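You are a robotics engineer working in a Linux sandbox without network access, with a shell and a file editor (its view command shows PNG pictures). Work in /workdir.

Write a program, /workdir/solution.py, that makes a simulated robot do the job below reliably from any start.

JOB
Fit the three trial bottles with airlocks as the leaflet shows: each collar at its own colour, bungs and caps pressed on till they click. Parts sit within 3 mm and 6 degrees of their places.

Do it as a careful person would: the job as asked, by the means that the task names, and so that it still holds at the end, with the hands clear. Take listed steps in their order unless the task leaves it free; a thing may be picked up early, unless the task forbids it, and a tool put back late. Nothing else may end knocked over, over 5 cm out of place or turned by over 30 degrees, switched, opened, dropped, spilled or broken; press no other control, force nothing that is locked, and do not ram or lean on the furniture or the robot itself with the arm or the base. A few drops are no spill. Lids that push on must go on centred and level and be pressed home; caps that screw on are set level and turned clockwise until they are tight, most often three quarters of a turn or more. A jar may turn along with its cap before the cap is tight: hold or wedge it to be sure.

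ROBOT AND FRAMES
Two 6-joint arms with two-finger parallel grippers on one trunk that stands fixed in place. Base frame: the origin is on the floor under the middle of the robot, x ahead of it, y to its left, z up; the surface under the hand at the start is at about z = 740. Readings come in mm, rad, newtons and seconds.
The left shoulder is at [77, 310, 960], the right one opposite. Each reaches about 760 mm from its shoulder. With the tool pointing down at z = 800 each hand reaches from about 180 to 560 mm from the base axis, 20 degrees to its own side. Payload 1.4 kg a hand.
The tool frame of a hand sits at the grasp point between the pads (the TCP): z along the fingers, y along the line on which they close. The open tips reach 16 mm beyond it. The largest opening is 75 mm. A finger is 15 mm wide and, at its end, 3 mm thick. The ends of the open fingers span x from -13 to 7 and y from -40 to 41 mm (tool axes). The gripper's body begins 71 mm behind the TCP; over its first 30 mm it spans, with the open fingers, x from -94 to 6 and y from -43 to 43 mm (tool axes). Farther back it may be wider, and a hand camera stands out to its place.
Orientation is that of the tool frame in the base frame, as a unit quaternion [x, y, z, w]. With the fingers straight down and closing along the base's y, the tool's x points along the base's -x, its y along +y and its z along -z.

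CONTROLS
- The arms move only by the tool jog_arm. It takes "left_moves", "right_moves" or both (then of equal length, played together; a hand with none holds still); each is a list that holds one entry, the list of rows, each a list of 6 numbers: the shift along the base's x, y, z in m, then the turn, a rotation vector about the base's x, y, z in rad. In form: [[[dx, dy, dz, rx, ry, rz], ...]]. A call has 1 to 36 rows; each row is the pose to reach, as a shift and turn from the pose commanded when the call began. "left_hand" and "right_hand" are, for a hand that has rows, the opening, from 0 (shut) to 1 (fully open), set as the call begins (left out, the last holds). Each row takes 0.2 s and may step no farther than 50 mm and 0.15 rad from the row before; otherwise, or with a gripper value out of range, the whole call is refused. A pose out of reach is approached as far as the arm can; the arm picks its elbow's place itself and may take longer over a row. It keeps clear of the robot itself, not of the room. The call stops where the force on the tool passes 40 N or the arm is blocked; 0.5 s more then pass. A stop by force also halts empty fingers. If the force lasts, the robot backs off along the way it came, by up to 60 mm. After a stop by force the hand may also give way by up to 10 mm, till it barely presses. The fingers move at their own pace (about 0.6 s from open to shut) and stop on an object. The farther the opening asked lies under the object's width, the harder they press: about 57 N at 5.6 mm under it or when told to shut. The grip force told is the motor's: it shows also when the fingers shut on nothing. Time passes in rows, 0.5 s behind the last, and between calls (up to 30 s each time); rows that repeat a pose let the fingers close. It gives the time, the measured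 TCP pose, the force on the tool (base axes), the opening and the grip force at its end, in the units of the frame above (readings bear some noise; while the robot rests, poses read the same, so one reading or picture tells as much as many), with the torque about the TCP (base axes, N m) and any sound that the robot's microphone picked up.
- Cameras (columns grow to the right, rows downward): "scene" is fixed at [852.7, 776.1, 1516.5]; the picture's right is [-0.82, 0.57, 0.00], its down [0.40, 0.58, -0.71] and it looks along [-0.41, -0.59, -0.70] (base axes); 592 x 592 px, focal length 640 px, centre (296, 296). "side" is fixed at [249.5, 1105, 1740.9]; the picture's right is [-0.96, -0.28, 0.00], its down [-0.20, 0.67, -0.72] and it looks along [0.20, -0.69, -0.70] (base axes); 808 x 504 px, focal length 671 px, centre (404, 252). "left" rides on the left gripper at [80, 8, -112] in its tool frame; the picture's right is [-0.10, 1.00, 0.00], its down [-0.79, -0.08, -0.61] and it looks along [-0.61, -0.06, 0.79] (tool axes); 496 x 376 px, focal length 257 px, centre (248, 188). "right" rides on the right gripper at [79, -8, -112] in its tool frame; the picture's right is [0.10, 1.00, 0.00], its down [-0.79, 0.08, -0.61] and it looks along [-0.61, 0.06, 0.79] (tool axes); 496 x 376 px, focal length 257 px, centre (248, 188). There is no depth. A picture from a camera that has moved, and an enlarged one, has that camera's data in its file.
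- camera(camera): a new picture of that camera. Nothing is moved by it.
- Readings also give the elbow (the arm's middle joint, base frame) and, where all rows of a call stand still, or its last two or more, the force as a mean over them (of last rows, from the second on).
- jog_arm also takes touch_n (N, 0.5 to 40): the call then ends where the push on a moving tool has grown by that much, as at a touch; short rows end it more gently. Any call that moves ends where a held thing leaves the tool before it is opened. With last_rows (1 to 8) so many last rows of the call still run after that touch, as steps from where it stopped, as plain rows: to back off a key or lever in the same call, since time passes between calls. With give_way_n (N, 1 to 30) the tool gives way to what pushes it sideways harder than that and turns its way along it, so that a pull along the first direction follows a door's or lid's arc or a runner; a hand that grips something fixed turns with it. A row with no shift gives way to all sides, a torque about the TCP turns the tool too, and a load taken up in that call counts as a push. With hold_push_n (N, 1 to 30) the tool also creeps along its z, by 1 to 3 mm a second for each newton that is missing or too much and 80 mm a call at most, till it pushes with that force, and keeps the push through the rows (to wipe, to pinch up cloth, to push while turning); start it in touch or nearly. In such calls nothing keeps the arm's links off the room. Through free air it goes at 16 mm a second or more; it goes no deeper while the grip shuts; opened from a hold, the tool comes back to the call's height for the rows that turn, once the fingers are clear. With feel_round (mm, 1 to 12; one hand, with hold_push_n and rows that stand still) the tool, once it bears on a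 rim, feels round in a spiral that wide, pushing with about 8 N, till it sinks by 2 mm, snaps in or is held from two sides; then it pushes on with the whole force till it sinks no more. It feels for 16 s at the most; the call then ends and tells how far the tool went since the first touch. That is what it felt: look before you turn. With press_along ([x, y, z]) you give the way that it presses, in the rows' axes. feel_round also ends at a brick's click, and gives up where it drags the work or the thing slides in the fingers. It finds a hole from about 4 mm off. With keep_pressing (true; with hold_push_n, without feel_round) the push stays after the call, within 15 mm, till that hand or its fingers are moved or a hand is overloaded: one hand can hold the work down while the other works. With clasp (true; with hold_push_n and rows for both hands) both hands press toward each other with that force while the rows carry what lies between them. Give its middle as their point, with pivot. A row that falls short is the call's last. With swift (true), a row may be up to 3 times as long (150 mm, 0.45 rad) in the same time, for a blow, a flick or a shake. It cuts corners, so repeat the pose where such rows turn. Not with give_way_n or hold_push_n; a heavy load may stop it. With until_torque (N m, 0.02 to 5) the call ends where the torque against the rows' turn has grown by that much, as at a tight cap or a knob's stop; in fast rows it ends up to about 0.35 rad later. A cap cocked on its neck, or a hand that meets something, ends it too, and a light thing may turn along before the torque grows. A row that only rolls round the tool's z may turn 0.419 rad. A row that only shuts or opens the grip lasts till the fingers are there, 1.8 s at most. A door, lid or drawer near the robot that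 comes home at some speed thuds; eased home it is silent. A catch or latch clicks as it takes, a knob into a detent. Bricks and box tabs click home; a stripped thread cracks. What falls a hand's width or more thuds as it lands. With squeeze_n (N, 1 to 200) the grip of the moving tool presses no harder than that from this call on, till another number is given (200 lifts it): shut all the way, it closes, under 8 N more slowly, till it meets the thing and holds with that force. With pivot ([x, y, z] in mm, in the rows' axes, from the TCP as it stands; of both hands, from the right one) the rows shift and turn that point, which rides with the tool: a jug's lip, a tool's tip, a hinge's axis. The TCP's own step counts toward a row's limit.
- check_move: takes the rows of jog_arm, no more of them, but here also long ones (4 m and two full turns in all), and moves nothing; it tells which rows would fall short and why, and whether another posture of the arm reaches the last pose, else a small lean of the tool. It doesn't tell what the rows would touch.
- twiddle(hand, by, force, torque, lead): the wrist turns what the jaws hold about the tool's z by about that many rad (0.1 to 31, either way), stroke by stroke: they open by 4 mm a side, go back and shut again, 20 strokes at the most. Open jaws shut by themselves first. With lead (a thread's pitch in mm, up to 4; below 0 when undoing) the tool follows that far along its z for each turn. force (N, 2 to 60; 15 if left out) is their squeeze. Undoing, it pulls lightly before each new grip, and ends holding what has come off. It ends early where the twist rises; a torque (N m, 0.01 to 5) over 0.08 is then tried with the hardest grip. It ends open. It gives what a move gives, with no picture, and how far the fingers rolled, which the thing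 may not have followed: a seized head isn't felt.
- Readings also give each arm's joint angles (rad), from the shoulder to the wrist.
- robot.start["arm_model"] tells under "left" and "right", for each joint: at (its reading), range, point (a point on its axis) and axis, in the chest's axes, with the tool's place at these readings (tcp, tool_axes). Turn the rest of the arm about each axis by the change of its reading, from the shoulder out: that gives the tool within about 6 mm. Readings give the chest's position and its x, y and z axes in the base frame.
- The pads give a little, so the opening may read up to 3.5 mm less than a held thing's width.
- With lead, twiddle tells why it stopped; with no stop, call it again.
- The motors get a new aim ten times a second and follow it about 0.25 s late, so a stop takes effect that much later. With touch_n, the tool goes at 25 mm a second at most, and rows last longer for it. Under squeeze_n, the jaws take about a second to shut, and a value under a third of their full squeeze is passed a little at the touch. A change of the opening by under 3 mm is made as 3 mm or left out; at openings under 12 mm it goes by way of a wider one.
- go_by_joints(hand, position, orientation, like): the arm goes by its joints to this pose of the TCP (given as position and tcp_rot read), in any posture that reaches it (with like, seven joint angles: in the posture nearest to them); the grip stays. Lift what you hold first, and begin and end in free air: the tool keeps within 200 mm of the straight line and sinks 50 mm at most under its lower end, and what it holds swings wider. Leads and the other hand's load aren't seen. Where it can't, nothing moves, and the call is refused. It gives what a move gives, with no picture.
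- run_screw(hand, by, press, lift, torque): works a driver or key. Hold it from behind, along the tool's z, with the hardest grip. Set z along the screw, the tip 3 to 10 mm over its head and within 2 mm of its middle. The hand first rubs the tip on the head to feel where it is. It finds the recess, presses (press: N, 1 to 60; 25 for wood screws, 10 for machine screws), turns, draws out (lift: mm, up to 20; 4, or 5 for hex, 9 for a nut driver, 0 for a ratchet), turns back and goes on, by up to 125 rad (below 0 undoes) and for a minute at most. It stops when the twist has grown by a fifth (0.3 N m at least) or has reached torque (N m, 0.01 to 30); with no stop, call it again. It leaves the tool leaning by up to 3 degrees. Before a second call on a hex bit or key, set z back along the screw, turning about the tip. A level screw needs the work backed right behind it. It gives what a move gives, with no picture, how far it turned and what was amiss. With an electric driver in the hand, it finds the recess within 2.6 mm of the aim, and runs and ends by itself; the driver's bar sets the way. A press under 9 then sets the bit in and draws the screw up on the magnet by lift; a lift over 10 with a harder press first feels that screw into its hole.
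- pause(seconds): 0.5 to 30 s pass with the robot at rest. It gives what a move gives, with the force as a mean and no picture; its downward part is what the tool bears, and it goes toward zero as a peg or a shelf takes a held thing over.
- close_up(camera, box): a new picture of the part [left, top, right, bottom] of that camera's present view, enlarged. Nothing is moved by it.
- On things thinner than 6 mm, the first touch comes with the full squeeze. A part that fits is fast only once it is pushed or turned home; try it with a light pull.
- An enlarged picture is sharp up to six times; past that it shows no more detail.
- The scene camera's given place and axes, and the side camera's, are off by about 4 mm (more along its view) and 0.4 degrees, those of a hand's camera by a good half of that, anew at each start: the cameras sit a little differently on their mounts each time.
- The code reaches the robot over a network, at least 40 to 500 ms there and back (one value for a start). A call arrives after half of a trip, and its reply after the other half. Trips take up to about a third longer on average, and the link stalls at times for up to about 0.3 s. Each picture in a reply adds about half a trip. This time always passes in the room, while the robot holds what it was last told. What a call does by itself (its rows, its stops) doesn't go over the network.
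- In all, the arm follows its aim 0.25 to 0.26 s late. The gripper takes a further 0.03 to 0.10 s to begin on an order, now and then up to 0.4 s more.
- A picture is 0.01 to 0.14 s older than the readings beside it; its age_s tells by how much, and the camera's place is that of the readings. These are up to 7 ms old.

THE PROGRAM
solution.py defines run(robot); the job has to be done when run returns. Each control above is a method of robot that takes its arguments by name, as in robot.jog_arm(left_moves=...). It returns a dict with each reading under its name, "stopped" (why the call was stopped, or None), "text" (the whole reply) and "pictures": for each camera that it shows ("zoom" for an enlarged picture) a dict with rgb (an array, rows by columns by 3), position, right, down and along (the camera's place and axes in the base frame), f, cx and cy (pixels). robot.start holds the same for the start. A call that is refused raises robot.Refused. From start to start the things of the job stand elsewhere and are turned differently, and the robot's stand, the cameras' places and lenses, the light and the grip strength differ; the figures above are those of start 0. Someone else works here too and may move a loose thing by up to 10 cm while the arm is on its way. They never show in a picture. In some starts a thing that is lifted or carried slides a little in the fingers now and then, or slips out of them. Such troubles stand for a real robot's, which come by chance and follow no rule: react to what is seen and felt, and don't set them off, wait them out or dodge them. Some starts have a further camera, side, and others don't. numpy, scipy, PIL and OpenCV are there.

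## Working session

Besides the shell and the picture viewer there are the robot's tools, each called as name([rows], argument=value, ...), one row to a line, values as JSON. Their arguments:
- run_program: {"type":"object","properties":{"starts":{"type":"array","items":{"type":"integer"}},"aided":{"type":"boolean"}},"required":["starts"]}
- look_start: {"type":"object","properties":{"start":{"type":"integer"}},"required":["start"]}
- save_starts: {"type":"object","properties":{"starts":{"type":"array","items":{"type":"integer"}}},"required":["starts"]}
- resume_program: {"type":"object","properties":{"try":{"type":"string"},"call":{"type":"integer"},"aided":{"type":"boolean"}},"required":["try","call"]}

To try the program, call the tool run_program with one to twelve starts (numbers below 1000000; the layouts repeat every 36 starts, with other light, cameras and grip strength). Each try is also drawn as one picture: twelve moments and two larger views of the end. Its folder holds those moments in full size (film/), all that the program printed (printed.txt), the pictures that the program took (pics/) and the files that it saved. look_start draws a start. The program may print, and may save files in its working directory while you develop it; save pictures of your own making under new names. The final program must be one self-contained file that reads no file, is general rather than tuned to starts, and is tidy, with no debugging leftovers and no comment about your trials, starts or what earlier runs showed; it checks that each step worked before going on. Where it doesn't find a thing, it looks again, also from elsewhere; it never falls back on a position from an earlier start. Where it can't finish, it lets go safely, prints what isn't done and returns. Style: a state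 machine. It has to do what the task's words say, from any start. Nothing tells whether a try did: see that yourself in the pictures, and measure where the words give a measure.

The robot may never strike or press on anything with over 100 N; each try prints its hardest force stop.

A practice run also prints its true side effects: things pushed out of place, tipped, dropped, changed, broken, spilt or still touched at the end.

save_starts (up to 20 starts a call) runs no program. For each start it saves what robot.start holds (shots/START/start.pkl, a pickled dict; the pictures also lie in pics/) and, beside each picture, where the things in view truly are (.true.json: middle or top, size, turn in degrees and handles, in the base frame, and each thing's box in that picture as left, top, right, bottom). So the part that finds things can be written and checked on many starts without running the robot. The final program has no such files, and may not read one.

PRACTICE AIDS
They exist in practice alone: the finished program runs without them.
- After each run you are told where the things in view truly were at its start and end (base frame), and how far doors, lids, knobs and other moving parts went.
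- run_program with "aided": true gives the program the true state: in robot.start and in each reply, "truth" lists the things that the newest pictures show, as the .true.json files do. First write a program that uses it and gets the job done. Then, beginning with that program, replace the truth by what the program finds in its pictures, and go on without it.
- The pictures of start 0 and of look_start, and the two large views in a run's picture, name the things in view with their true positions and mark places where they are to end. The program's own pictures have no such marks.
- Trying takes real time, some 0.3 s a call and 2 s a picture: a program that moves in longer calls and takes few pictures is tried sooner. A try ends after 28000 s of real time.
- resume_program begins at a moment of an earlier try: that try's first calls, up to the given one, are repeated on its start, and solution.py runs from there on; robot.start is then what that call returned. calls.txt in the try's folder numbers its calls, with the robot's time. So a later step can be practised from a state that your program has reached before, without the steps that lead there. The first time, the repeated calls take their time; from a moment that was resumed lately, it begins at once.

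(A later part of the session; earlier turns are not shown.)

```bash
cd /workdir; cat src/30_vision* src/40_robot*
```

```text
# ---------------------------------------------------------------------------------------------
# Pictures, and fitting solids to their edges
# ---------------------------------------------------------------------------------------------

def camera_pose(picture):
    axes = np.array([picture["right"], picture["down"], picture["along"]], float).T
    return shift(picture["position"]) @ turn(Rotation.from_matrix(axes).as_rotvec())


def sample(image, pixels):
    """Values of an image at pixel positions of any shape; zero outside it."""
    flat = (pixels.reshape(-1, 2) - 0.5).astype(np.float32)
    grid = np.pad(flat, ((0, 256 - len(flat) % 256), (0, 0))).reshape(-1, 256, 2)
    values = cv2.remap(image, grid, None, cv2.INTER_LINEAR)
    return values.reshape((-1,) + image.shape[2:])[:len(flat)].reshape(
        pixels.shape[:-1] + image.shape[2:])


class View:
    """A picture, its camera's pose, how well that is known, and the robot's parts before it."""

    def __init__(self, picture, pose):
        self.rgb, self.focal = picture["rgb"], picture["f"]
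        self.centre = np.array([picture["cx"], picture["cy"]], float)
        self.size = np.array(self.rgb.shape[1::-1])
        self.picture, self.pose = picture, pose
        self.doubt, self.screens, self.marks = 1.0, [], None

    @property
    def eye(self):
        return self.pose[:3, 3]

    def project(self, points):
        local = (points - self.eye) @ self.pose[:3, :3]
        return self.centre + self.focal * local[..., :2] / np.maximum(local[..., 2:], 1e-3)

    def ray(self, pixels):
        local = (np.asarray(pixels, float) - self.centre) / self.focal
        return unit(local @ self.pose[:3, :2].T + self.pose[:3, 2])

    def on_level(self, pixels, height):
        ray = self.ray(pixels)
        return self.eye + ray * (height - self.eye[2]) / np.minimum(ray[..., 2:], -1e-3)

    def scale(self, point):
        """Pixels per mm at a point."""
        return self.focal / max((point - self.eye) @ self.pose[:3, 2], 1.0)

    def shows(self, points, others=(), border=3):
        pixels = self.project(points)
        shown = ((pixels > border) & (pixels < self.size - border)).all(-1)
        shown &= (points - self.eye) @ self.pose[:3, 2] > 0
        for thing in itertools.chain(self.screens, others):
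            towards = thing.place - self.eye
            if (norm(np.cross(unit(points - self.eye), towards)) < thing.shape.bound).any():
                shown &= ~thing.hides(points, self.eye)
        return shown

    def outline(self, thing, step, others=()):
        """A thing's visible edges: their points, pixels and normals in the picture."""
        points, tangents = thing.edges(self.eye, step)
        shown = self.shows(points, others)
        points, pixels = points[shown], self.project(points[shown])
        along = unit(self.project(points + 0.1 * tangents[shown]) - pixels)
        return points, pixels, along[:, ::-1] * [-1, 1]

    @cached_property
    def smooth(self):
        return cv2.GaussianBlur(self.rgb.astype(np.float32), (0, 0), 0.9)

    @cached_property
    def tensor(self):
        """Colour gradient as (cos, sin) of its doubled angle times its square, and the square."""
        dx, dy = (cv2.Sobel(self.smooth, cv2.CV_32F, k, 1 - k, scale=1 / 8) for k in (1, 0))
        return np.dstack([(dx * dx - dy * dy).sum(2), 2 * (dx * dy).sum(2),
                          (dx * dx + dy * dy).sum(2)])

    @cached_property
    def faint(self):
        """The squared gradient at which an edge begins to stand out from the grain."""
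        return max(8 * float(np.percentile(self.tensor[::3, ::3, 2], 35)), 3.0)

    @cached_property
    def directions(self):
        """Edge direction as a doubled angle, of length 1 on clear edges and 0 on blank ground."""
        return self.tensor[..., :2] / (self.tensor[..., 2:] + self.faint)

    @cached_property
    def hsv(self):
        """Hue in degrees, saturation from 0 to 1, and value, each as an image."""
        return cv2.split(cv2.cvtColor(self.smooth, cv2.COLOR_RGB2HSV))

    def around(self, place, radius, scale, marks=None):
        """The part of the view round a place, shrunk to at most `scale` pixels per mm."""
        middle, half = self.project(place), 1.15 * radius * self.scale(place)
        low = np.clip(middle - half, 0, self.size - 16).astype(int)
        high = np.clip(middle + half, low + 16, self.size).astype(int)
        factor = min(scale / self.scale(place), 1.0)

        def cut(image):
            return cv2.resize(image[low[1]:high[1], low[0]:high[0]], None, fx=factor, fy=factor,
                              interpolation=cv2.INTER_AREA)

        cx, cy = (self.centre - low) * factor
        part = View({"rgb": cut(self.rgb), "f": self.focal * factor, "cx": cx, "cy": cy}, self.pose)
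        part.doubt, part.screens, part.faint = self.doubt, self.screens, self.faint
        part.marks = None if marks is None else cut(marks.astype(np.float32))
        return part

    def agreement(self, thing, slides, others=()):
        """How well a thing's outline, and its fill with any marks, agree when slid by pixels."""
        _, pixels, normals = self.outline(thing, 3 * thing.shape.step, others)
        found = sample(self.directions, pixels + slides[:, None]).reshape(len(slides), -1)
        scores = found @ doubled(normals).ravel().astype(np.float32) / (len(pixels) + 8)
        if self.marks is not None:
            fill = self.project(apply(thing.pose, thing.shape.fill))
            scores += 0.4 * sample(self.marks, fill + slides[:, None]).mean(1)
        return scores

    def slide(self, thing, radius, others=()):
        """The thing slid across the line of sight to where it agrees best, and scored."""
        scale = self.scale(thing.place)
        slides = square(int(radius * scale))
        scores = self.agreement(thing, slides, others)
        moved = shift(self.pose[:3, :2] @ slides[scores.argmax()] / scale) @ thing.pose
        return Thing(thing.kind, thing.shape, moved, float(scores.max()))

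    def find_edges(self, pixels, normals, reach):
        """How far along each normal the likeliest edge lies, and how clear it is (0 to 1)."""
        steps = np.linspace(-reach - 1, reach + 1, 4 * int(min(reach, 10)) + 9)
        tensor = sample(self.tensor, pixels[:, None] + steps[:, None] * normals[:, None])
        across = (tensor[..., :2] * doubled(normals)[:, None]).sum(2)
        strength = np.maximum(across + tensor[..., 2], 0) ** 0.5
        clear = np.clip(across / (tensor[..., 2] + self.faint), 0, 1)
        left, middle, right = strength[:, :-2], strength[:, 1:-1], strength[:, 2:]
        merit = ((middle > left) & (middle >= right)) * clear[:, 1:-1] * middle ** 0.3
        merit = merit * np.exp(-(steps[1:-1] / reach) ** 2)
        best = (np.arange(len(pixels)), merit.argmax(1))
        bend = np.minimum(left[best] - 2 * middle[best] + right[best], -1e-6)
        fine = np.clip((left[best] - right[best]) / (2 * bend), -1, 1) * (steps[1] - steps[0])
        return steps[1:-1][best[1]] + fine, clear[:, 1:-1][best] * (merit[best] > 0)


def square(half):
    steps = np.arange(-half, half + 1)
    return np.stack(np.meshgrid(steps, steps), -1).reshape(-1, 2)


def doubled(normals):
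    return np.stack([normals[..., 0] ** 2 - normals[..., 1] ** 2,
                     2 * normals[..., 0] * normals[..., 1]], -1)


@dataclass
class Fit:
    """A fitted thing, the share of its visible edges that were found, and their length."""
    thing: Thing
    match: float
    seen: float
    covariance: np.ndarray


def edge_equations(thing, view, middle, slack, reach, others):
    """One equation for each edge point, in the thing's twist and the picture's slide, swell and roll."""
    points, pixels, normals = view.outline(thing, thing.shape.step, others)
    scale, outward = view.scale(middle), pixels - view.project(middle)
    modes = np.stack([0 * outward + [scale, 0], 0 * outward + [0, scale], outward, outward[:, ::-1] * [-1, 1]], 1)
    sliding, pixels = (modes * normals[:, None]).sum(2), pixels + slack @ modes
    window, noise = max(reach * scale, 1.5), max(0.5, 0.15 * scale)
    gaps, clear = view.find_edges(pixels, normals, window)
    depth, sight = (points - view.eye) @ view.pose[:3, 2], ((pixels - view.centre) * normals).sum(1)
    push = np.c_[normals * view.focal, -sight] @ view.pose[:3, :3].T / depth[:, None]
    slopes = np.c_[push, np.cross(points - thing.place, push), sliding]
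    return slopes / noise, gaps / noise, clear, np.full(len(points), max(0.4 * window / noise, 1.2))


def leeway(shifts, turns, frame=np.eye(4)):
    """A prior on a twist: how far a thing may shift and turn, along and about a frame's axes."""
    axes = frame[:3, :3]
    return block_diag(*(axes / np.square(spread) @ axes.T for spread in (shifts, turns)))


def first_slack(things, view, others):
    """The slide (mm) within a view's doubt that best lays the things on their edges; no swell or roll."""
    if view.doubt < 1.5:
        return np.zeros(4)
    bound = max(norm(thing.place - things[0].place) + thing.shape.bound for thing in things)
    coarse = view.around(things[0].place, bound + 2 * view.doubt, np.clip(60 / things[0].shape.bound, 0.6, 1.8))
    scale = coarse.scale(things[0].place)
    slides = square(int(2 * view.doubt * scale))
    scores = np.mean([coarse.agreement(thing, slides, others) for thing in things], axis=0)
    return np.r_[slides[np.argmax(scores - 0.02 * (norm(slides) / scale / view.doubt) ** 2)] / scale, 0, 0]


def fit_together(things, leeways, views, reaches, others=()):
    """Move things till their edges lie on those in the pictures; returns a Fit for each.

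    reaches: how far to look for edges (mm), round by round. Each picture may slide by its doubt
    and swell and roll a little, for all things alike, so that their relative places come out better than
    the cameras' poses are known.
    """
    anchors, count = things, 6 * len(things)
    doubts = [view.doubt * np.array([1, 1, 0.002, 0.002]) + [0, 0, 0.003, 0] for view in views]
    prior = block_diag(*leeways, np.diag(np.ravel(doubts) ** -2))
    slack = np.array([first_slack(things, view, others) for view in views])
    for reach in reaches:
        equations = []
        for (i, thing), (k, view) in itertools.product(enumerate(things), enumerate(views)):
            screens = list(others) + things[:i] + things[i + 1:]
            slopes, *rest = edge_equations(thing, view, anchors[0].place, slack[k], reach, screens)
            rows = np.zeros((len(slopes), len(prior)))
            rows[:, np.r_[6 * i:6 * i + 6, count + 4 * k:count + 4 * k + 4]] = slopes
            equations.append((rows, *rest, np.full(len(rows), i)))
        rows, gaps, weights, widths, owners = map(np.concatenate, zip(*equations))
        state = np.concatenate([twist_between(anchor.pose, thing.pose)
                                for anchor, thing in zip(anchors, things)] + [slack.ravel()])
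        change = np.zeros(len(prior))
        for _ in range(4):
            trust = weights / (1 + ((gaps - rows @ change) / widths) ** 2) ** 2
            hessian = rows.T @ (rows * trust[:, None]) / 4 + prior
            change = np.linalg.solve(hessian, rows.T @ (trust * gaps) / 4 - prior @ state)
        things = [thing.at(nudge(thing.pose, change[6 * i:6 * i + 6])) for i, thing in enumerate(things)]
        slack = slack + change[count:].reshape(-1, 4)
    found, covariance = np.sqrt(weights) * (abs(gaps - rows @ change) < 1.5), np.linalg.inv(hessian)
    return [Fit(thing, found[owners == i].sum() / max((owners == i).sum(), 1),
                (owners == i).sum() * thing.shape.step, covariance[6 * i:6 * i + 6, 6 * i:6 * i + 6])
            for i, thing in enumerate(things)]


def fit(thing, prior, views, reaches, others=()):
    return fit_together([thing], [prior], views, reaches, others)[0]


def best_fit(guesses, views, radius, prior, reaches, others=(), count=4):
    """Slide each guess over the first view, fit the likeliest to all, and return the best."""
    coarse = views[0].around(guesses[0].place, guesses[0].shape.bound + 1.5 * radius, 0.7)
    slid = sorted((coarse.slide(guess, radius, others) for guess in guesses), key=lambda thing: -thing.score)
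    return max((fit(thing, prior, views, reaches, others) for thing in slid[:count]),
               key=lambda seen: seen.match)


def best_shift(thing, shifts, views, others=()):
    """The thing shifted by the one of these vectors that most views bear out, and scored."""
    scores = np.zeros(len(shifts))
    for view in views:
        slack = square(int(round(view.doubt * view.scale(thing.place) * 0.7)))
        slides = view.project(thing.place + shifts)[:, None] - view.project(thing.place) + slack
        scores += view.agreement(thing, slides.reshape(-1, 2), others).reshape(len(shifts), -1).max(1)
    return Thing(thing.kind, thing.shape, shift(shifts[scores.argmax()]) @ thing.pose, scores.max())
# ---------------------------------------------------------------------------------------------
# The robot: kinematics, cameras and arms
# ---------------------------------------------------------------------------------------------

SHOULDER_REACH, UPPER_ARM, FOREARM, WRIST = 20.0, 264.0, np.array([-60.0, 0, 245]), 74.0
TOOL = np.array([44, 0, 166.3])
JOINT_LIMITS = np.array([[-2.0, -1.45, 0.45, -1.5, -1.4, -2.02], [2.0, 2.0, 2.95, 1.5, 1.4, 2.02]])
COMPLIANCE = np.array([0.2, 0.2, 0.24, 3.0, 4.8, 4.8]) * DEG  # per N m
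RUN_UP = np.array([0.4, 0.9, 1.4, 1.8, 1.4, 1.4]) * DEG       # takes up the friction's slack


class Hitch(Exception):
    """A step did not work."""


class Slip(Hitch):
    """A part left the fingers."""

    def __init__(self, part):
        super().__init__(f"the {part.kind} slipped out of the grip")
        self.part = part


def link_poses(joints):
    """Poses of the upper arm, forearm, wrist and tool in the shoulder's frame."""
    swing, lift, elbow, pitch, yaw, roll = np.moveaxis(joints, -1, 0)
    upper = turn(UP, swing) @ shift(SHOULDER_REACH * EX) @ turn(EY, lift)
    fore = upper @ shift(UPPER_ARM * UP) @ turn(EY, elbow)
    wrist = fore @ shift(FOREARM) @ turn(EY, pitch) @ shift(WRIST * UP)
    return upper, fore, wrist, wrist @ turn(EX, yaw) @ turn(UP, roll) @ shift(TOOL)


def stretch(elbow):
    """How far the wrist is from the shoulder."""
    return norm(apply(turn(EY, elbow), FOREARM) + UPPER_ARM * UP)


def joints_for(tool):
    """The elbow-up joint angles for tool poses in the shoulder's frame; straight if too far."""
    wrist = apply(tool, -TOOL)
    swing = np.arctan2(wrist[..., 1], wrist[..., 0])
    axes = turn(UP, -swing) @ tool
    pitch = np.arctan2(axes[..., 0, 2], axes[..., 2, 2]) % (2 * np.pi)
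    out = norm(wrist[..., :2]) - SHOULDER_REACH - WRIST * np.sin(pitch)
    rise, fore = wrist[..., 2] - WRIST * np.cos(pitch), norm(FOREARM)
    bend = np.arccos(np.clip((out ** 2 + rise ** 2 - UPPER_ARM ** 2 - fore ** 2)
                             / (2 * UPPER_ARM * fore), -1, 1))
    lift = np.arctan2(out, rise) - np.arctan2(fore * np.sin(bend), UPPER_ARM + fore * np.cos(bend))
    elbow = bend - np.arctan2(FOREARM[0], FOREARM[2])
    return np.stack([swing, lift, elbow, pitch - lift - elbow,
                     np.arcsin(np.clip(-axes[..., 1, 2], -1, 1)),
                     np.arctan2(axes[..., 1, 0], axes[..., 1, 1])], -1)


class Camera:
    """A fixed camera. The errors of its told pose are learnt from sightings of the stand."""

    spread = np.r_[[5.0] * 3, [0.4 * DEG] * 3]

    def __init__(self, robot, name):
        self.robot, self.name = robot, name
        self.first = robot.start["pictures"][name]
        self.errors, self.sightings = np.zeros(len(self.spread)), []

    def told(self):
        return camera_pose(self.first)

    def corrected(self, told, errors):
        return nudge(told, errors)

    def learn(self, view, seen, stand):
        """Take in that the stand was fitted as `seen` in a view of this camera."""
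        floor = np.diag(np.r_[[0.4] * 3, [0.15 * DEG] * 3] ** 2)
        weight = np.linalg.cholesky(np.linalg.inv(seen.covariance + floor)).T
        self.sightings.append((camera_pose(view.picture), inverse(view.pose) @ seen.thing.pose,
                               stand.pose, weight))

        def misfit(scaled):
            return np.concatenate([scaled] + [
                weight @ twist_between(truth, self.corrected(told, scaled * self.spread) @ relative)
                for told, relative, truth, weight in self.sightings])

        solution = least_squares(misfit, self.errors / self.spread, loss="soft_l1", f_scale=2.5)
        self.errors = solution.x * self.spread

    def present(self):
        """A view with the camera's present pose, to aim with."""
        return View(self.first, self.corrected(self.told(), self.errors))

    def take(self, window=None):
        """A new picture: all of it, or the window [left, top, right, bottom] enlarged."""
        if window is None:
            picture = self.robot.camera(camera=self.name)["pictures"][self.name]
        else:
            window = [int(round(edge)) for edge in window]
            picture = self.robot.close_up(camera=self.name, box=window)["pictures"]["zoom"]
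        return View(picture, self.corrected(camera_pose(picture), self.errors))

    def window(self, points, border):
        """The window that shows these points with a border in mm, or None if they are outside."""
        view = self.present()
        pixels, middle = view.project(points), points.mean(0)
        if not view.shows(middle[None])[0]:
            return None
        low, high = pixels.min(0), pixels.max(0)
        half = ((high - low) / 2 + border * view.scale(middle)) / view.size
        half = np.clip(half.max(), 1 / 12, 1 / 2) * view.size
        centre = np.clip((low + high) / 2, half, view.size - half)
        return np.r_[centre - half, centre + half]


class Arm(Camera):
    """An arm with its hand camera. Joint angles are as read; poses are true ones.

    Its errors are those of the joint readings, of the shoulder's place and lean, of the tool's
    place and of the camera's lean. Friction makes each joint trail its aim; the moves allow for it.
    """

    spread = np.r_[np.array([1, 1, 1, 4, 1.5, 3]) * DEG, [18.0] * 3, [0.6 * DEG] * 2,
                   [1.5] * 3, [0.25 * DEG] * 3]

    def __init__(self, robot, name):
        super().__init__(robot, name)
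        self.side = 1 if name == "left" else -1
        self.shoulder = np.array(robot.start["chest position"]) + [60, 300 * self.side, 0]
        self.read(robot.start)
        self.told_mount = self.mount = inverse(self.read_pose(self.joints)) @ camera_pose(self.first)
        self.aim, self.adrift, self.trim = self.joints, True, np.zeros(3)
        self.held, self.held_width, self.snaps = None, 0.0, 0
        self.play = np.array([0.08, 0.22, 0.15, 0.45, 0.5, 0.5]) * DEG

    def read(self, reply):
        rotation = Rotation.from_quat(reply[f"{self.name}_tcp_rot"]).as_rotvec()
        self.joints = joints_for(shift(reply[f"{self.name}_position"] - self.shoulder) @ turn(rotation))
        self.width = reply[f"{self.name}_gripper_width"]
        self.reply = reply

    def read_pose(self, joints):
        return shift(self.shoulder) @ link_poses(joints)[-1]

    def base(self, errors):
        return shift(self.shoulder + errors[6:9] + self.trim) @ turn(np.r_[errors[9:11], 0])

    def told(self):
        return self.read_pose(self.joints) @ self.told_mount

    def corrected(self, told, errors):
        joints = joints_for(shift(-self.shoulder) @ told @ inverse(self.told_mount))
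        tool = self.base(errors) @ link_poses(joints + errors[:6])[-1]
        return tool @ nudge(np.eye(4), errors[11:]) @ self.mount

    def check_mount(self):
        """Learn where the camera truly sits from the edges of the open fingers."""
        view = View(self.take().picture, self.told_mount)
        view.doubt = 0.01
        guesses = [Thing("fingers", OPEN_FINGERS, shift(deeper * view.pose[:3, 2])) for deeper in range(-8, 9, 2)]
        seen = best_fit(guesses, [view], 6, leeway(3, 1e-4), (2, 1.5, 1, 1))
        if seen.match > 0.55:
            self.mount = inverse(seen.thing.pose) @ self.told_mount
        return seen.match > 0.55

    def pose(self, joints=None):
        joints = self.joints if joints is None else joints
        return self.base(self.errors) @ link_poses(joints + self.errors[:6])[-1] @ shift(self.errors[11:14])

    def solve(self, poses):
        """The joint angles for tool poses, and the room left to their limits.

        The room is in rad, or in tenths of a metre by which the arm could still stretch.
        """
        true = joints_for(inverse(self.base(self.errors)) @ poses @ shift(-self.errors[11:14]))
        joints = true - self.errors[:6]
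        low, high = np.minimum(joints, true), np.maximum(joints, true)
        room = np.minimum(low - JOINT_LIMITS[0], JOINT_LIMITS[1] - high).min(-1)
        return joints, np.minimum(room, (stretch(JOINT_LIMITS[0, 2]) - stretch(low[..., 2])) / 100)

    def balls(self, joints, opening):
        """The centres and radii of balls that fill the arm, finger tips first."""
        hand = np.vstack([FINGER_BALLS, FINGER_BALLS * [1, -1, 1, 1], HAND_BALLS,
                          CAMERA_BALL * [1, self.side, 1, 1]])
        groups = (hand, WRIST_BALLS, FOREARM_BALLS, UPPER_ARM_BALLS)
        upper, fore, wrist, tool = (self.base(self.errors) @ link for link in link_poses(joints + self.errors[:6]))
        links = (tool @ shift(self.errors[11:14]), wrist, fore, upper)
        centres = np.concatenate([apply(link, group[:, :3]) for link, group in zip(links, groups)], -2)
        outward, count = (tool[..., :3, 1] * np.asarray(opening)[..., None] / 2)[..., None, :], len(FINGER_BALLS)
        centres[..., :count, :] += outward
        centres[..., count:2 * count, :] -= outward
        return centres, np.vstack(groups)[:, 3]

    def bulk(self, joints=None):
        """The arm as an obstacle: as it stands now, or at these joint angles."""
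        balls = self.balls(self.joints if joints is None else joints, self.width)
        return Thing("arm", Balls(np.column_stack(balls)), np.eye(4))

    def fingers(self):
        return [Thing("finger", block, self.pose() @ shift(side * self.width / 2 * EY))
                for side, blocks in FINGER_BLOCKS.items() for block in blocks]

    def load(self):
        """The held part, where it is now."""
        return self.held.at(self.pose() @ self.held.pose)

    def jog(self, path, **options):
        """Play one row for each set of joint angles; returns whether all were played."""
        for first in range(0, len(path), 36):
            start, piece = self.read_pose(self.aim), np.array(path[first:first + 36])
            rows = [(twist_between(start, pose) * [1e-3, 1e-3, 1e-3, 1, 1, 1]).tolist()
                    for pose in self.read_pose(piece)]
            self.read(self.robot.jog_arm(**{f"{self.name}_moves": [rows]}, **options))
            self.snaps += "snap" in self.reply["text"]
            stopped = self.reply["stopped"] or "out of reach" in self.reply["text"]
            self.aim, self.adrift = (self.joints, True) if stopped else (piece[-1], self.adrift)
            if self.held is not None and self.width < 0.7 * self.held_width:
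                part, self.held = self.load(), None
                raise Slip(part)
            if stopped:
                return False
        return True

    def timed(self, corners, pace):
        """Rows through these joint angles, at most `pace` mm apart and eased at every corner."""
        rows = []
        for start, end in zip(corners, corners[1:]):
            poses = self.read_pose(np.linspace(start, end, 13))
            steps = np.array([twist_between(a, b) for a, b in zip(poses, poses[1:])])
            length = 12 * max(norm(steps[:, :3]).max(), 330 * norm(steps[:, 3:]).max())
            count = int(length / pace) + 1 + (length > pace)
            strides = np.minimum(np.minimum(np.arange(count), np.arange(count)[::-1]) + 0.5, 1)
            rows += list(start + (np.cumsum(strides) / strides.sum())[:, None] * (end - start))
        return rows

    def go(self, corners, pace=42.0, touching=False):
        """Move through joint angles, aiming past the last by the friction's lag.

        A move that ends in free air shows where the motors' aim truly lies, and what the lag is.
        """
        corners = [self.joints] + list(corners)
        heading = np.tanh((corners[-1] - corners[-2]) / (0.12 * DEG))
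        aim = corners[-1] + self.play * heading
        if not self.jog(self.timed([self.aim] + corners[1:-1] + [aim], pace) + [aim]):
            return False
        missed = corners[-1] - self.joints
        if touching:
            return True
        if self.adrift:
            self.aim, self.adrift = self.aim - missed, False
        elif pace < 12:
            missed = np.clip(missed, -DEG, DEG) * heading ** 2
            self.aim = self.aim - 0.4 * missed
            self.play = np.clip(self.play + 0.1 * missed * heading, 0.03 * DEG, DEG)
        return True

    def glide(self, pose, pace=14.0, touching=False):
        """Move the tool straight to a pose, as far as the joints allow; False if it was stopped."""
        start = self.pose()
        twist = twist_between(start, pose)
        shares = np.linspace(0, 1, 21)
        room = self.solve(np.array([nudge(start, share * twist) for share in shares]))[1]
        share = shares[np.cumprod(room >= min(room[0], 0) - 0.005) > 0][-1]
        shares = np.linspace(0, share, int(share * norm(twist[:3]) / 25) + 2)[1:]
        return self.go(self.solve(np.array([nudge(start, part * twist) for part in shares]))[0], pace, touching)

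    def short_of(self, pose):
        """The way from where the tool is to a pose."""
        return pose[:3, 3] - self.pose()[:3, 3]

    def settle(self, pose, tolerance):
        """Glide to a pose in free air, and again while the tool stays off it."""
        for _ in range(3):
            if not self.glide(pose, 8):
                return False
            if norm(self.short_of(pose)) < tolerance:
                break
        return True

    def descend(self, pose):
        """Come down on a pose with every joint running one way, so that each lags as it did last time."""
        joints, above = self.solve(np.array([pose, shift(18 * UP) @ pose]))[0]
        run_up = np.where(above - joints > -0.1 * DEG, 1, -1) * np.maximum(abs(above - joints), RUN_UP)
        aim = self.aim + joints - self.joints
        return self.jog(self.timed([self.aim, aim + run_up, aim + run_up], 12)
                        + self.timed([aim + run_up, aim, aim], 5))

    def creep(self, way, pace=4.0):
        """Go on in a straight line, keeping the lag that the joints have."""
        poses = shift(np.outer(np.linspace(0, 1, int(norm(way) / pace) + 2), way)) @ self.pose()
        aims = self.aim + self.solve(poses)[0] - self.joints
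        return self.jog([*aims[1:], aims[-1]])

    def leaning_aim(self, tip, force):
        """The aim at which a point of the tool, held where it is, pushes with a force."""
        levers = (apply(self.pose(self.joints + 1e-4 * np.eye(6)), tip) - apply(self.pose(), tip)) / 1e-4
        return self.aim + COMPLIANCE * (levers @ force) * 1e-3

    def grip(self, opening, squeeze=200):
        """Set the fingers, with the aim eased so that the arm stays where it is."""
        if opening > 0:
            self.held = None
        eased = self.aim + np.clip(self.joints - self.aim, -self.play, self.play)
        self.jog([eased], squeeze_n=squeeze, **{f"{self.name}_hand": min(float(opening) / OPEN, 1.0)})
```

```bash
cd /workdir; cat src/50_finding* src/55_bench* src/60_planning*
```

```text
# ---------------------------------------------------------------------------------------------
# Finding things
# ---------------------------------------------------------------------------------------------

# Each colour's bounds in hue (degrees), saturation and value.
COLOURS = {
    "red label": ((-20, 13), (0.2, 1), (95, 256)), "yellow label": ((42, 65), (0.4, 1), (90, 256)),
    "green label": ((85, 175), (0.16, 1), (70, 256)), "brown": ((0, 34), (0.28, 0.8), (25, 170)),
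    "wood": ((26, 50), (0.2, 0.6), (135, 256)), "orange": ((17, 36), (0.62, 1), (150, 256)),
    "red": ((-18, 12), (0.42, 1), (110, 256)), "yellow": ((40, 62), (0.6, 1), (110, 256)),
    "green": ((95, 165), (0.3, 1), (70, 256)), "blue": ((200, 245), (0.25, 1), (70, 256)),
    "amber": ((-25, 22), (0.55, 1), (0, 115))}
PLAN_CELL, PLAN_CORNER, PLAN_SIZE = 3.0, np.array([0.0, -600.0]), (360, 540)
PLAN_CELLS = PLAN_CORNER + PLAN_CELL * np.stack(np.indices(PLAN_SIZE), -1)


def standing_out(view, image, table, steps):
    """By how much an image exceeds both its surroundings and its level on the bare table."""
    level = np.median(image[table]) if table.any() else np.median(image)
    width = 2 * int(np.clip(42 * view.scale(view.on_level(view.size / 2, TABLE_TOP)), 20, 120)) + 1
    around = cv2.medianBlur(np.clip((image - level) * steps, 0, 255).astype(np.uint8), width)
    return image - level - around / steps


def coloured(view, colour):
    """The mask of the pixels that have a named colour."""
    hue, saturation, value = view.hsv
    if colour in COLOURS:
        hues, saturations, values = COLOURS[colour]
        return (((hue - hues[0]) % 360 < hues[1] - hues[0]) & (saturation >= saturations[0])
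                & (saturation <= saturations[1]) & (value >= values[0]) & (value < values[1]))
    red, green, blue = cv2.split(np.log(view.smooth + 4))
    table = (value > 90) & (saturation < 0.17)
    if colour == "white":
        return (standing_out(view, blue, table, 250) > 0.1) & (saturation < 0.22)
    tint = cv2.GaussianBlur(1.5 * green - red - 0.5 * blue, (0, 0), 1.2)
    return (standing_out(view, tint, table, 1000) > 0.03) & (value > 70) & (saturation < 0.45)


def plan_of(views, colour, level):
    """For each cell of a plan at some level, the share of the views that show a colour there."""
    cells, total = np.dstack([PLAN_CELLS, np.full(PLAN_SIZE, level)]), 0
    for view in views:
        marks = np.dstack([coloured(view, colour), view.hsv[2] > 45]).astype(np.float32)
        total = total + sample(marks, view.project(cells))
    return total[..., 0] / np.maximum(total[..., 1], np.maximum(total[..., 0], 1))


def plan_guess(views, patches, headings, allowed=True):
    """The pose on the table at which patches of (colour, xs, ys, height, weight) match best."""
    half = int(max(np.hypot(np.abs(xs).max(), np.abs(ys).max()) for _, xs, ys, _, _ in patches) / PLAN_CELL) + 1
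    patterns = {}
    for colour, xs, ys, height, weight in patches:
        pattern = patterns.setdefault((colour, height), np.zeros((2 * half + 1,) * 2, np.float32))
        patch = pattern[tuple(slice(*np.int32(np.round(np.array(ends) / PLAN_CELL + half + 0.5)))
                              for ends in (xs, ys))]
        patch += weight / patch.size
    plans = {(colour, height): plan_of(views, colour, TABLE_TOP + height) for colour, height in patterns}
    guesses = []
    for heading in headings:
        turning = cv2.getRotationMatrix2D((half, half), heading / DEG, 1)
        scores = allowed * sum(cv2.filter2D(plans[key], -1, cv2.warpAffine(pattern, turning, pattern.shape),
                                            borderType=cv2.BORDER_CONSTANT) for key, pattern in patterns.items())
        guesses.append((scores.max(), *PLAN_CELLS.reshape(-1, 2)[scores.argmax()], heading))
    _, x, y, heading = max(guesses)
    return leaning([x, y, TABLE_TOP], heading)


def find_stand(view, guess=None, lean=0.0, others=()):
    """The stand as a view shows it whose camera may lean by `lean`; or None."""
    if guess is None:
        patches = [("brown", (-126, 126), (-22, 42), 30, 1)] + [
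            (f"{colour} label", (x - 28, x + 28), (y - 8, y + 8), 30, 1) for colour, (x, y, _) in LABELS.items()]
        guess = Thing("stand", STAND, plan_guess([view], patches, np.arange(0, 360, 4) * DEG) @ shift(15 * UP))
    leans = np.linspace(-lean, lean, 1 + 2 * int(np.ceil(lean / (3.5 * DEG))))
    guesses = [guess.at(nudge(guess.pose, np.r_[farther * (guess.place - view.eye), x, y, heading]))
               for farther in (leans if lean else (-0.015, 0, 0.015)) for x in leans for y in leans
               for heading in np.array([-1.7, 0, 1.7]) * DEG]
    seen = best_fit(guesses, [view], 9, leeway(10, 3 * DEG), (3, 2.5, 2, 1.5, 1.5, 1, 1), others)
    return seen if seen.match > 0.5 and seen.seen > 600 else None


def find_furniture(views, stand):
    """The two boards, the rack, the leaflet and the other kit's things."""
    def settled(kind, shape, pose):
        coarse = [view.around(pose[:3, 3], shape.bound + 20, 0.6) for view in views
                  if view.shows(apply(pose, shape.corners)).any()]
        shifts = np.pad(square(7) * 2.0, ((0, 0), (0, 1)))
        guess = max((best_shift(Thing(kind, shape, pose @ turn(UP, heading)), shifts, coarse)
                     for heading in np.arange(-3, 4, 1.5) * DEG), key=lambda thing: thing.score)
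        return fit(guess, leeway((4, 4, 0.5), (1e-4, 1e-4, DEG)), views, (4, 3, 2, 1.5, 1), [stand]).thing

    def near(x, y):
        return norm(PLAN_CELLS - stand.place[:2] - [x, y]) < 190

    headings, found = np.arange(-21, 22, 3) * DEG, []
    for shape, side in ((LEFT_BOARD, 1), (RIGHT_BOARD, -1)):
        x, y, _ = shape.corners.max(0)
        patches = [("wood", (-x, x), (-y, y), 10, 2), ("wood", (-x - 24, x + 24), (-y - 24, y + 24), 10, -1.3)]
        found.append(settled("board", shape, plan_guess(views, patches, headings, near(0, 280 * side)) @ shift(5 * UP)))
    found.append(Thing("rack", RACK, found[1].pose @ RACK_ON_BOARD))
    patches = []
    for colour, up, ys in (("brown", 46, (-199, -75)), ("brown", 36, (-35, 35)), ("brown", 220, (90, 180)),
                           ("blue", 48, (-106, -88)), ("blue", 48, (-146, -128)), ("blue", 48, (-186, -168))):
        x, _, z = apply(LEAFLET_FACE, up * EX)
        patches.append((colour, (x - 6, x + 6), ys, z, 1))
    found.append(settled("leaflet", LEAFLET, plan_guess(views, patches, headings, near(230, 20))))
    patches = [("orange", (-27, 27), (-27, 27), 12, 2), ("red", (255, 295), (-20, 20), 6, 1),
               ("green label", (-110, 270), (50, 110), 0, 1)]
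    ring = settled("kit", OTHER_KIT[1][0], plan_guess(views, patches, [0], near(-40, 500)) @ shift(7 * UP))
    return found + [Thing("kit", shape, shift(ring.place * [1, 1, 0] + TABLE_TOP * UP + place))
                    for shape, place in OTHER_KIT]


def resting(kind, place, heading, tilt):
    """A part with its lowest point on the level of a place."""
    thing = Thing(kind, PARTS[kind].shape, leaning(place, heading, tilt))
    radius, height = thing.shape.start.T
    return thing.at(shift(max(radius * np.sin(tilt) - height * np.cos(tilt)) * UP) @ thing.pose)


def flipped(thing):
    return thing.at(thing.pose @ turn(EX, np.pi))


def close_views(views, thing, radius, scale, count=5):
    """The sharpest views that show a thing, cut down to its surroundings."""
    showing = [view for view in views if view.shows(apply(thing.pose, thing.shape.fill[::5])).mean() > 0.4]
    showing.sort(key=lambda view: -view.scale(thing.place))
    return [view.around(thing.place, thing.shape.bound + radius, scale) for view in showing[:count]]


def recognise(kind, view, marks, pixel, views, others):
    """The part of this kind that best fits the marked blob round a pixel of one view."""
    part, guesses = PARTS[kind], []
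    bound, middle = part.shape.bound, view.on_level(pixel, TABLE_TOP + 5 + part.shape.height / 2)
    scale = 24 / bound
    coarse = view.around(middle, 1.8 * bound, scale, marks)
    for tilt in np.array(part.tilts) * DEG:
        for heading in np.linspace(0, 2 * np.pi, int(20 * np.sin(tilt) + 1.5), endpoint=False):
            guess = resting(kind, (TABLE_TOP + 5) * UP, heading, tilt)
            guess.pose[:3, 3] = view.on_level(pixel, guess.place[2])
            guesses.append(coarse.slide(guess, 0.55 * bound + 3, others))
    guesses.sort(key=lambda guess: -guess.score)
    guesses = guesses[:7] + [guess for guess in guesses[7:] if guess.axis[2] > 0.999]
    coarse = close_views(views, guesses[0], 45, scale)
    towards = (view.eye - middle) / (view.eye - middle)[2]
    guesses = sorted((best_shift(guess, np.arange(-12, 36, 1.2 / scale)[:, None] * towards, coarse, others)
                      for guess in guesses), key=lambda guess: -guess.score)
    seen = refine(guesses[:3], views, others)
    if seen.seen:
        near = close_views(views, seen.thing, 25, 70 / bound)
        seen = fit(grounded(seen.thing, others), leeway((6, 6, 0.3), 2 * DEG), near, (2, 1.5, 1), others)
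    seen.thing.score = merit(seen) - 0.01 * min(abs(hovering(seen.thing, others)), 12)
    return seen.thing


def refine(guesses, views, others):
    """The best Fit of a part from these guesses, also trying it the other way up."""
    bound, prior = guesses[0].shape.bound, leeway(5, 12 * DEG)
    near = close_views(views, guesses[0], 25, 70 / bound)
    if not near:
        return Fit(guesses[0], 0, 0, None)
    reaches = np.array([3, 2.2, 1.6, 1.2, 0.8]) * max(bound / 30, 0.8)
    best = max((fit(guess, prior, near, reaches, others) for guess in guesses), key=merit)
    if best.thing.axis[2] < 0.8 and guesses[0].shape is not COLLAR:
        best = max(best, fit(flipped(best.thing), prior, near, reaches, others), key=merit)
    return best


def look_closely(thing, views, others):
    """The Fit of a part that lies about where it is thought to, from a near first view."""
    bound, towards = thing.shape.bound, unit(views[0].eye - thing.place)
    coarse = views[0].around(thing.place, bound + 20, 30 / bound)
    poses = [nudge(thing.pose, np.r_[nearer * towards, turns * 9 * DEG]) for nearer in (-7, 0, 7)
             for turns in np.vstack([np.zeros(3), np.eye(3), -np.eye(3)])]
    guesses = sorted((coarse.slide(thing.at(pose), 13, others) for pose in poses), key=lambda guess: -guess.score)
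    seen = refine(guesses[:2], views, others)
    return fit(seen.thing, leeway(3, 5 * DEG), views, (1, 0.7, 0.5), others)


def grounded(thing, others):
    """A part stood straight if it nearly is, and let down on what lies just beneath it."""
    if thing.axis[2] > np.cos(3 * DEG):
        thing = thing.at(shift(thing.place))
    gap = hovering(thing, others)
    return thing.at(shift(-gap * UP) @ thing.pose) if abs(gap) < 15 else thing


def hovering(thing, others):
    """How far a part would have to sink to rest on the table, a board or the rack."""
    points, gaps = apply(thing.pose, thing.shape.surface(5)), []
    for border in (-7, -2, 4):
        levels = np.full(len(points), TABLE_TOP)
        for support in (other for other in others if other.kind in ("board", "rack")):
            local, top = apply(inverse(support.pose), points), support.corners[:, 2].max()
            above = (abs(local[:, :2]) < support.shape.corners.max(0)[:2] + border).all(1)
            levels = np.where(above & (thing.place[2] > top - 5), np.maximum(levels, top), levels)
        gaps.append((points[:, 2] - levels).min())
    return min(gaps, key=abs)


def merit(seen):
    """A fit's match, less where few edges were in sight."""
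    return seen.match * seen.seen / (seen.seen + seen.thing.shape.bound)


def erase(marks, view, thing, border=4):
    """Unmark the pixels that a thing covers."""
    if ((thing.corners - view.eye) @ view.pose[:3, 2]).min() > 20:
        hull = cv2.convexHull(np.int32(view.project(thing.corners)))
        cv2.fillConvexPoly(marks, hull, 0)
        cv2.polylines(marks, [hull], True, 0, int(2 * border * view.scale(thing.place)) + 1)


def likeliest_blob(views, marks, part, bounds):
    """The marked blob that is most like a whole part: its view's number, middle and pixels."""
    best, likeness = None, 0.1
    for k, view in enumerate(views):
        _, labels, stats, middles = cv2.connectedComponentsWithStats(marks[k])
        for i in np.flatnonzero(stats[1:, 4] > 25) + 1:
            place, (left, top, width, height, area) = view.on_level(middles[i], TABLE_TOP + 20), stats[i]
            share = area / view.scale(place) ** 2 / part.area
            whole = min(left, top, *(view.size - [left + width, top + height])) > 0
            rank = min(share, 1, 9 / share ** 2) * min(view.scale(place), 1.5) * (1 if whole else 0.5)
            if rank > likeness and (place[:2] > bounds[0]).all() and (place[:2] < bounds[1]).all():
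                best, likeness = (k, middles[i], labels == i), rank
    return best


def find_parts(wanted, views, known, bounds):
    """Parts of the wanted kinds (a list, with repeats) that the known things don't account for."""
    found = []
    for colour in dict.fromkeys(part.colour for kind, part in PARTS.items() if kind in wanted):
        kinds = [kind for kind in wanted if PARTS[kind].colour == colour]
        marks = [cv2.morphologyEx(coloured(view, colour).astype(np.uint8), cv2.MORPH_OPEN, np.ones((2, 2)))
                 for view in views]
        for (view, mask), thing in itertools.product(zip(views, marks), known + found):
            if thing.kind not in ("board", "rack") and (colour != "amber" or thing.kind in ("stand", "bottle")):
                erase(mask, view, thing)
        doubtful = []
        for _ in range(4 * len(kinds) + 3):
            blob = likeliest_blob(views, marks, PARTS[kinds[0]], bounds) if kinds else None
            if blob is None:
                break
            k, pixel, pixels = blob
            others = [thing for thing in known + found if thing.kind != "kit"]
            thing = max((recognise(kind, views[k], marks[k], pixel, views, others)
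                         for kind in dict.fromkeys(kinds)), key=lambda thing: thing.score)
            if thing.score > PARTS[thing.kind].sure:
                found.append(thing)
                kinds.remove(thing.kind)
                for view, mask in zip(views, marks):
                    erase(mask, view, thing)
            else:
                doubtful.append(thing)
            if thing not in found or marks[k][pixels].mean() > 0.7:
                marks[k][pixels] = 0
        for thing in sorted(doubtful, key=lambda thing: -thing.score):
            if thing.kind in kinds and all(other.distance(thing.place) > 8 for other in found):
                found.append(thing)
                kinds.remove(thing.kind)
    return found
class Bench:
    """What is known of the things on the table."""

    def __init__(self):
        self.trunk, self.furniture, self.stand = TRUNK, UNSURVEYED, None
        self.loose, self.fitted = [], {}

    def things(self):
        if self.furniture is UNSURVEYED:
            return UNSURVEYED
        return self.furniture + [self.stand] + list(self.fitted.values()) + self.loose

    def obstacles(self):
        return self.trunk + [TABLE] + self.things()

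    def seat(self, kind, colour):
        """The pose in which a part belongs on the bottle of this colour."""
        if kind == "stand":
            return self.stand.pose @ shift(WELLS[colour])
        return self.seat(PARTS[kind].base, colour) @ shift(PARTS[kind].rise * UP)

    def base(self, kind, colour):
        return self.stand if kind == "bottle" else self.fitted[PARTS[kind].base, colour]

    def seat_on(self, pose, job):
        """The seat for a job, given the pose in which its base is seen."""
        return pose @ inverse(self.base(*job).pose) @ self.seat(*job)

    def mark_fitted(self, kind, colour):
        self.fitted[kind, colour] = Thing(kind, PARTS[kind].shape, self.seat(kind, colour))

    def unfitted(self):
        return [job for step in LEAFLET_STEPS for job in step if job not in self.fitted]

    def due(self):
        """What is left of the first leaflet step that isn't finished."""
        step = next((step for step in LEAFLET_STEPS if not set(step) <= set(self.fitted)), [])
        return [job for job in step if job not in self.fitted]

    def bounds(self):
        """The corners of the area where parts may lie."""
        front = self.furniture[5].place - [170, 0, 0]
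        return np.array([front[0], front[1] - 1000]), np.array([front[0] + 560, front[1] + 90])

    def free_spots(self, without, count=9):
        """Level places with room round them, spread over the boards and the table between."""
        boards = self.furniture[:2]
        corners = np.vstack([board.corners for board in boards])
        outline = cv2.convexHull(np.float32(corners[:, :2]))
        spots = grid(*(np.arange(corners[:, k].min(), corners[:, k].max(), 15) for k in (0, 1)), [TABLE_TOP])
        spots = spots[[cv2.pointPolygonTest(outline, tuple(spot[:2]), True) > 25 for spot in spots]]
        inside = np.max([(board.shape.corners.max(0) - abs(apply(inverse(board.pose), spots)))[:, :2].min(1)
                         for board in boards], axis=0)
        spots[:, 2] += 10 * (inside > 0)
        others = [thing for thing in self.things() if thing.kind != "board" and thing is not without]
        room = np.minimum(abs(inside) + 8, clearance((spots + 10 * UP)[:, None], 0, others, 70.0))
        chosen = []
        while len(chosen) < count and room.max() > without.shape.radius + 12:
            chosen.append(spots[room.argmax()])
            room[norm(spots - chosen[-1]) < 65] = 0
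        return chosen
# ---------------------------------------------------------------------------------------------
# Planning: viewpoints, paths, grasps and routes
# ---------------------------------------------------------------------------------------------

JOINT_LEVERS = np.array([450, 420, 330, 230, 170, 110])
SIGHT = turn(EY, -14 * DEG)
RANDOM = np.random.default_rng(0)


def travel(start, end):
    """A measure in mm of how far the arm moves between two sets of joint angles."""
    return norm((end - start) * JOINT_LEVERS)


class Space:
    """The free space of an arm among obstacles, with its fingers as they are and what it holds."""

    def __init__(self, arm, obstacles):
        self.arm, self.obstacles, held = arm, obstacles, arm.held
        self.load = np.zeros((0, 3)) if held is None else apply(held.pose, held.shape.surface(9))

    def gaps(self, joints, enough=30.0):
        centres, radii = self.arm.balls(joints, self.arm.width)
        moving, hand = len(radii) - len(UPPER_ARM_BALLS), slice(2 * len(FINGER_BALLS) - 4, -13)
        own = norm(centres[:, hand, None] - centres[:, None, moving:]) - radii[hand, None] - radii[moving:]
        centres = np.concatenate([centres[:, :moving], apply(self.arm.pose(joints), self.load)], -2)
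        radii = np.r_[radii[:moving], np.ones(len(self.load))]
        return np.minimum(clearance(centres, radii, self.obstacles, enough), own.min((1, 2)) + 5)

    def free(self, start, end, margin):
        """Whether the straight way keeps the margin, or near a tighter end about as much as it."""
        length = travel(start, end)
        far = np.linspace(0, length, int(length / 14) + 3)
        gaps = self.gaps(start + far[:, None] / max(length, 1e-6) * (end - start))
        needed = np.minimum(gaps[0] + 0.15 * far, gaps[-1] + 0.15 * (length - far)) - 1
        return (gaps >= np.minimum(needed, margin)).all()

    def detours(self, ends, count):
        """Clear waypoints: above and behind the ends, and at random round about them."""
        poses = self.arm.pose(ends)
        raised = [shift(up * UP) @ poses @ shift(-back * UP)
                  for up, back in ((50, 0), (110, 0), (180, 0), (0, 60), (60, 60), (130, 80))]
        joints, room = self.arm.solve(np.concatenate(raised))
        mixed = ends[0] + RANDOM.uniform(-0.1, 1.1, (count, 6)) * (ends[1] - ends[0])
        mixed += RANDOM.normal([0, -0.35, 0, 0.2, 0, 0], [0.25, 0.25, 0.35, 0.35, 0.25, 0.3], (count, 6))
        joints = np.vstack([joints[room > 0], mixed[self.arm.solve(self.arm.pose(mixed))[1] > 0.03]])
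        return joints[self.gaps(joints) > 22]

    def path(self, start, end, margin):
        """The corners of a short free way, or None."""
        if self.free(start, end, margin):
            return [end]
        for count in (30, 120):
            nodes = np.vstack([start, end, self.detours(np.array([start, end]), count)])
            lengths, checked = travel(nodes[:, None], nodes) + 60, set()
            for _ in range(150):
                total, before = dijkstra(lengths, indices=1, return_predecessors=True)
                if not np.isfinite(total[0]):
                    break
                way = [0]
                while way[-1] != 1:
                    way.append(before[way[-1]])
                for a, b in zip(way, way[1:]):
                    if (a, b) not in checked and not self.free(nodes[a], nodes[b], margin):
                        lengths[a, b] = lengths[b, a] = np.inf
                        break
                    checked.add((a, b))
                else:
                    return list(nodes[way[1:]])
        return None

    def viewpoints(self, points, distances, slants, past=12.0):
        """Clear postures that have these points before the camera: joints, share shown, slant.

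        What stands within `past` of a point isn't counted as hiding it.
        """
        headings, rolls = np.arange(16) * np.pi / 8, np.arange(12) * np.pi / 6
        distance, slant, heading, roll = np.reshape(np.meshgrid(distances, slants, headings, rolls), (4, -1))
        sights = (leaning(points.mean(0), heading, np.pi - slant) @ turn(UP, roll)
                  @ shift(-distance[:, None] * UP))
        joints, room = self.arm.solve(sights @ inverse(shift(self.arm.mount[:3, 3]) @ SIGHT))
        usable = np.flatnonzero(room > 0.05)
        usable = usable[self.gaps(joints[usable]) > 22]
        cameras = self.arm.pose(joints[usable]) @ self.arm.mount
        local = apply(inverse(cameras), points)
        across, down = np.moveaxis(local[..., :2] / local[..., 2:], -1, 0)
        shown = (abs(across) < 0.93) & (abs(down) < 0.7) & (local[..., 2] > 0)
        shown &= (down < -0.15) | (abs(across) > 0.5 + 0.6 * down)
        rays = cameras[:, None, :3, 3] - points
        rays = points + past * unit(rays) + np.linspace(0, 0.6, 16)[:, None, None, None] * rays
        solid = [thing for thing in self.obstacles if thing.kind not in ("unknown", "table")]
        shown &= (clearance(rays[..., None, :], 0, solid, 1.0) > 0).all(0)
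        return joints[usable], shown.mean(1), slant[usable]
```

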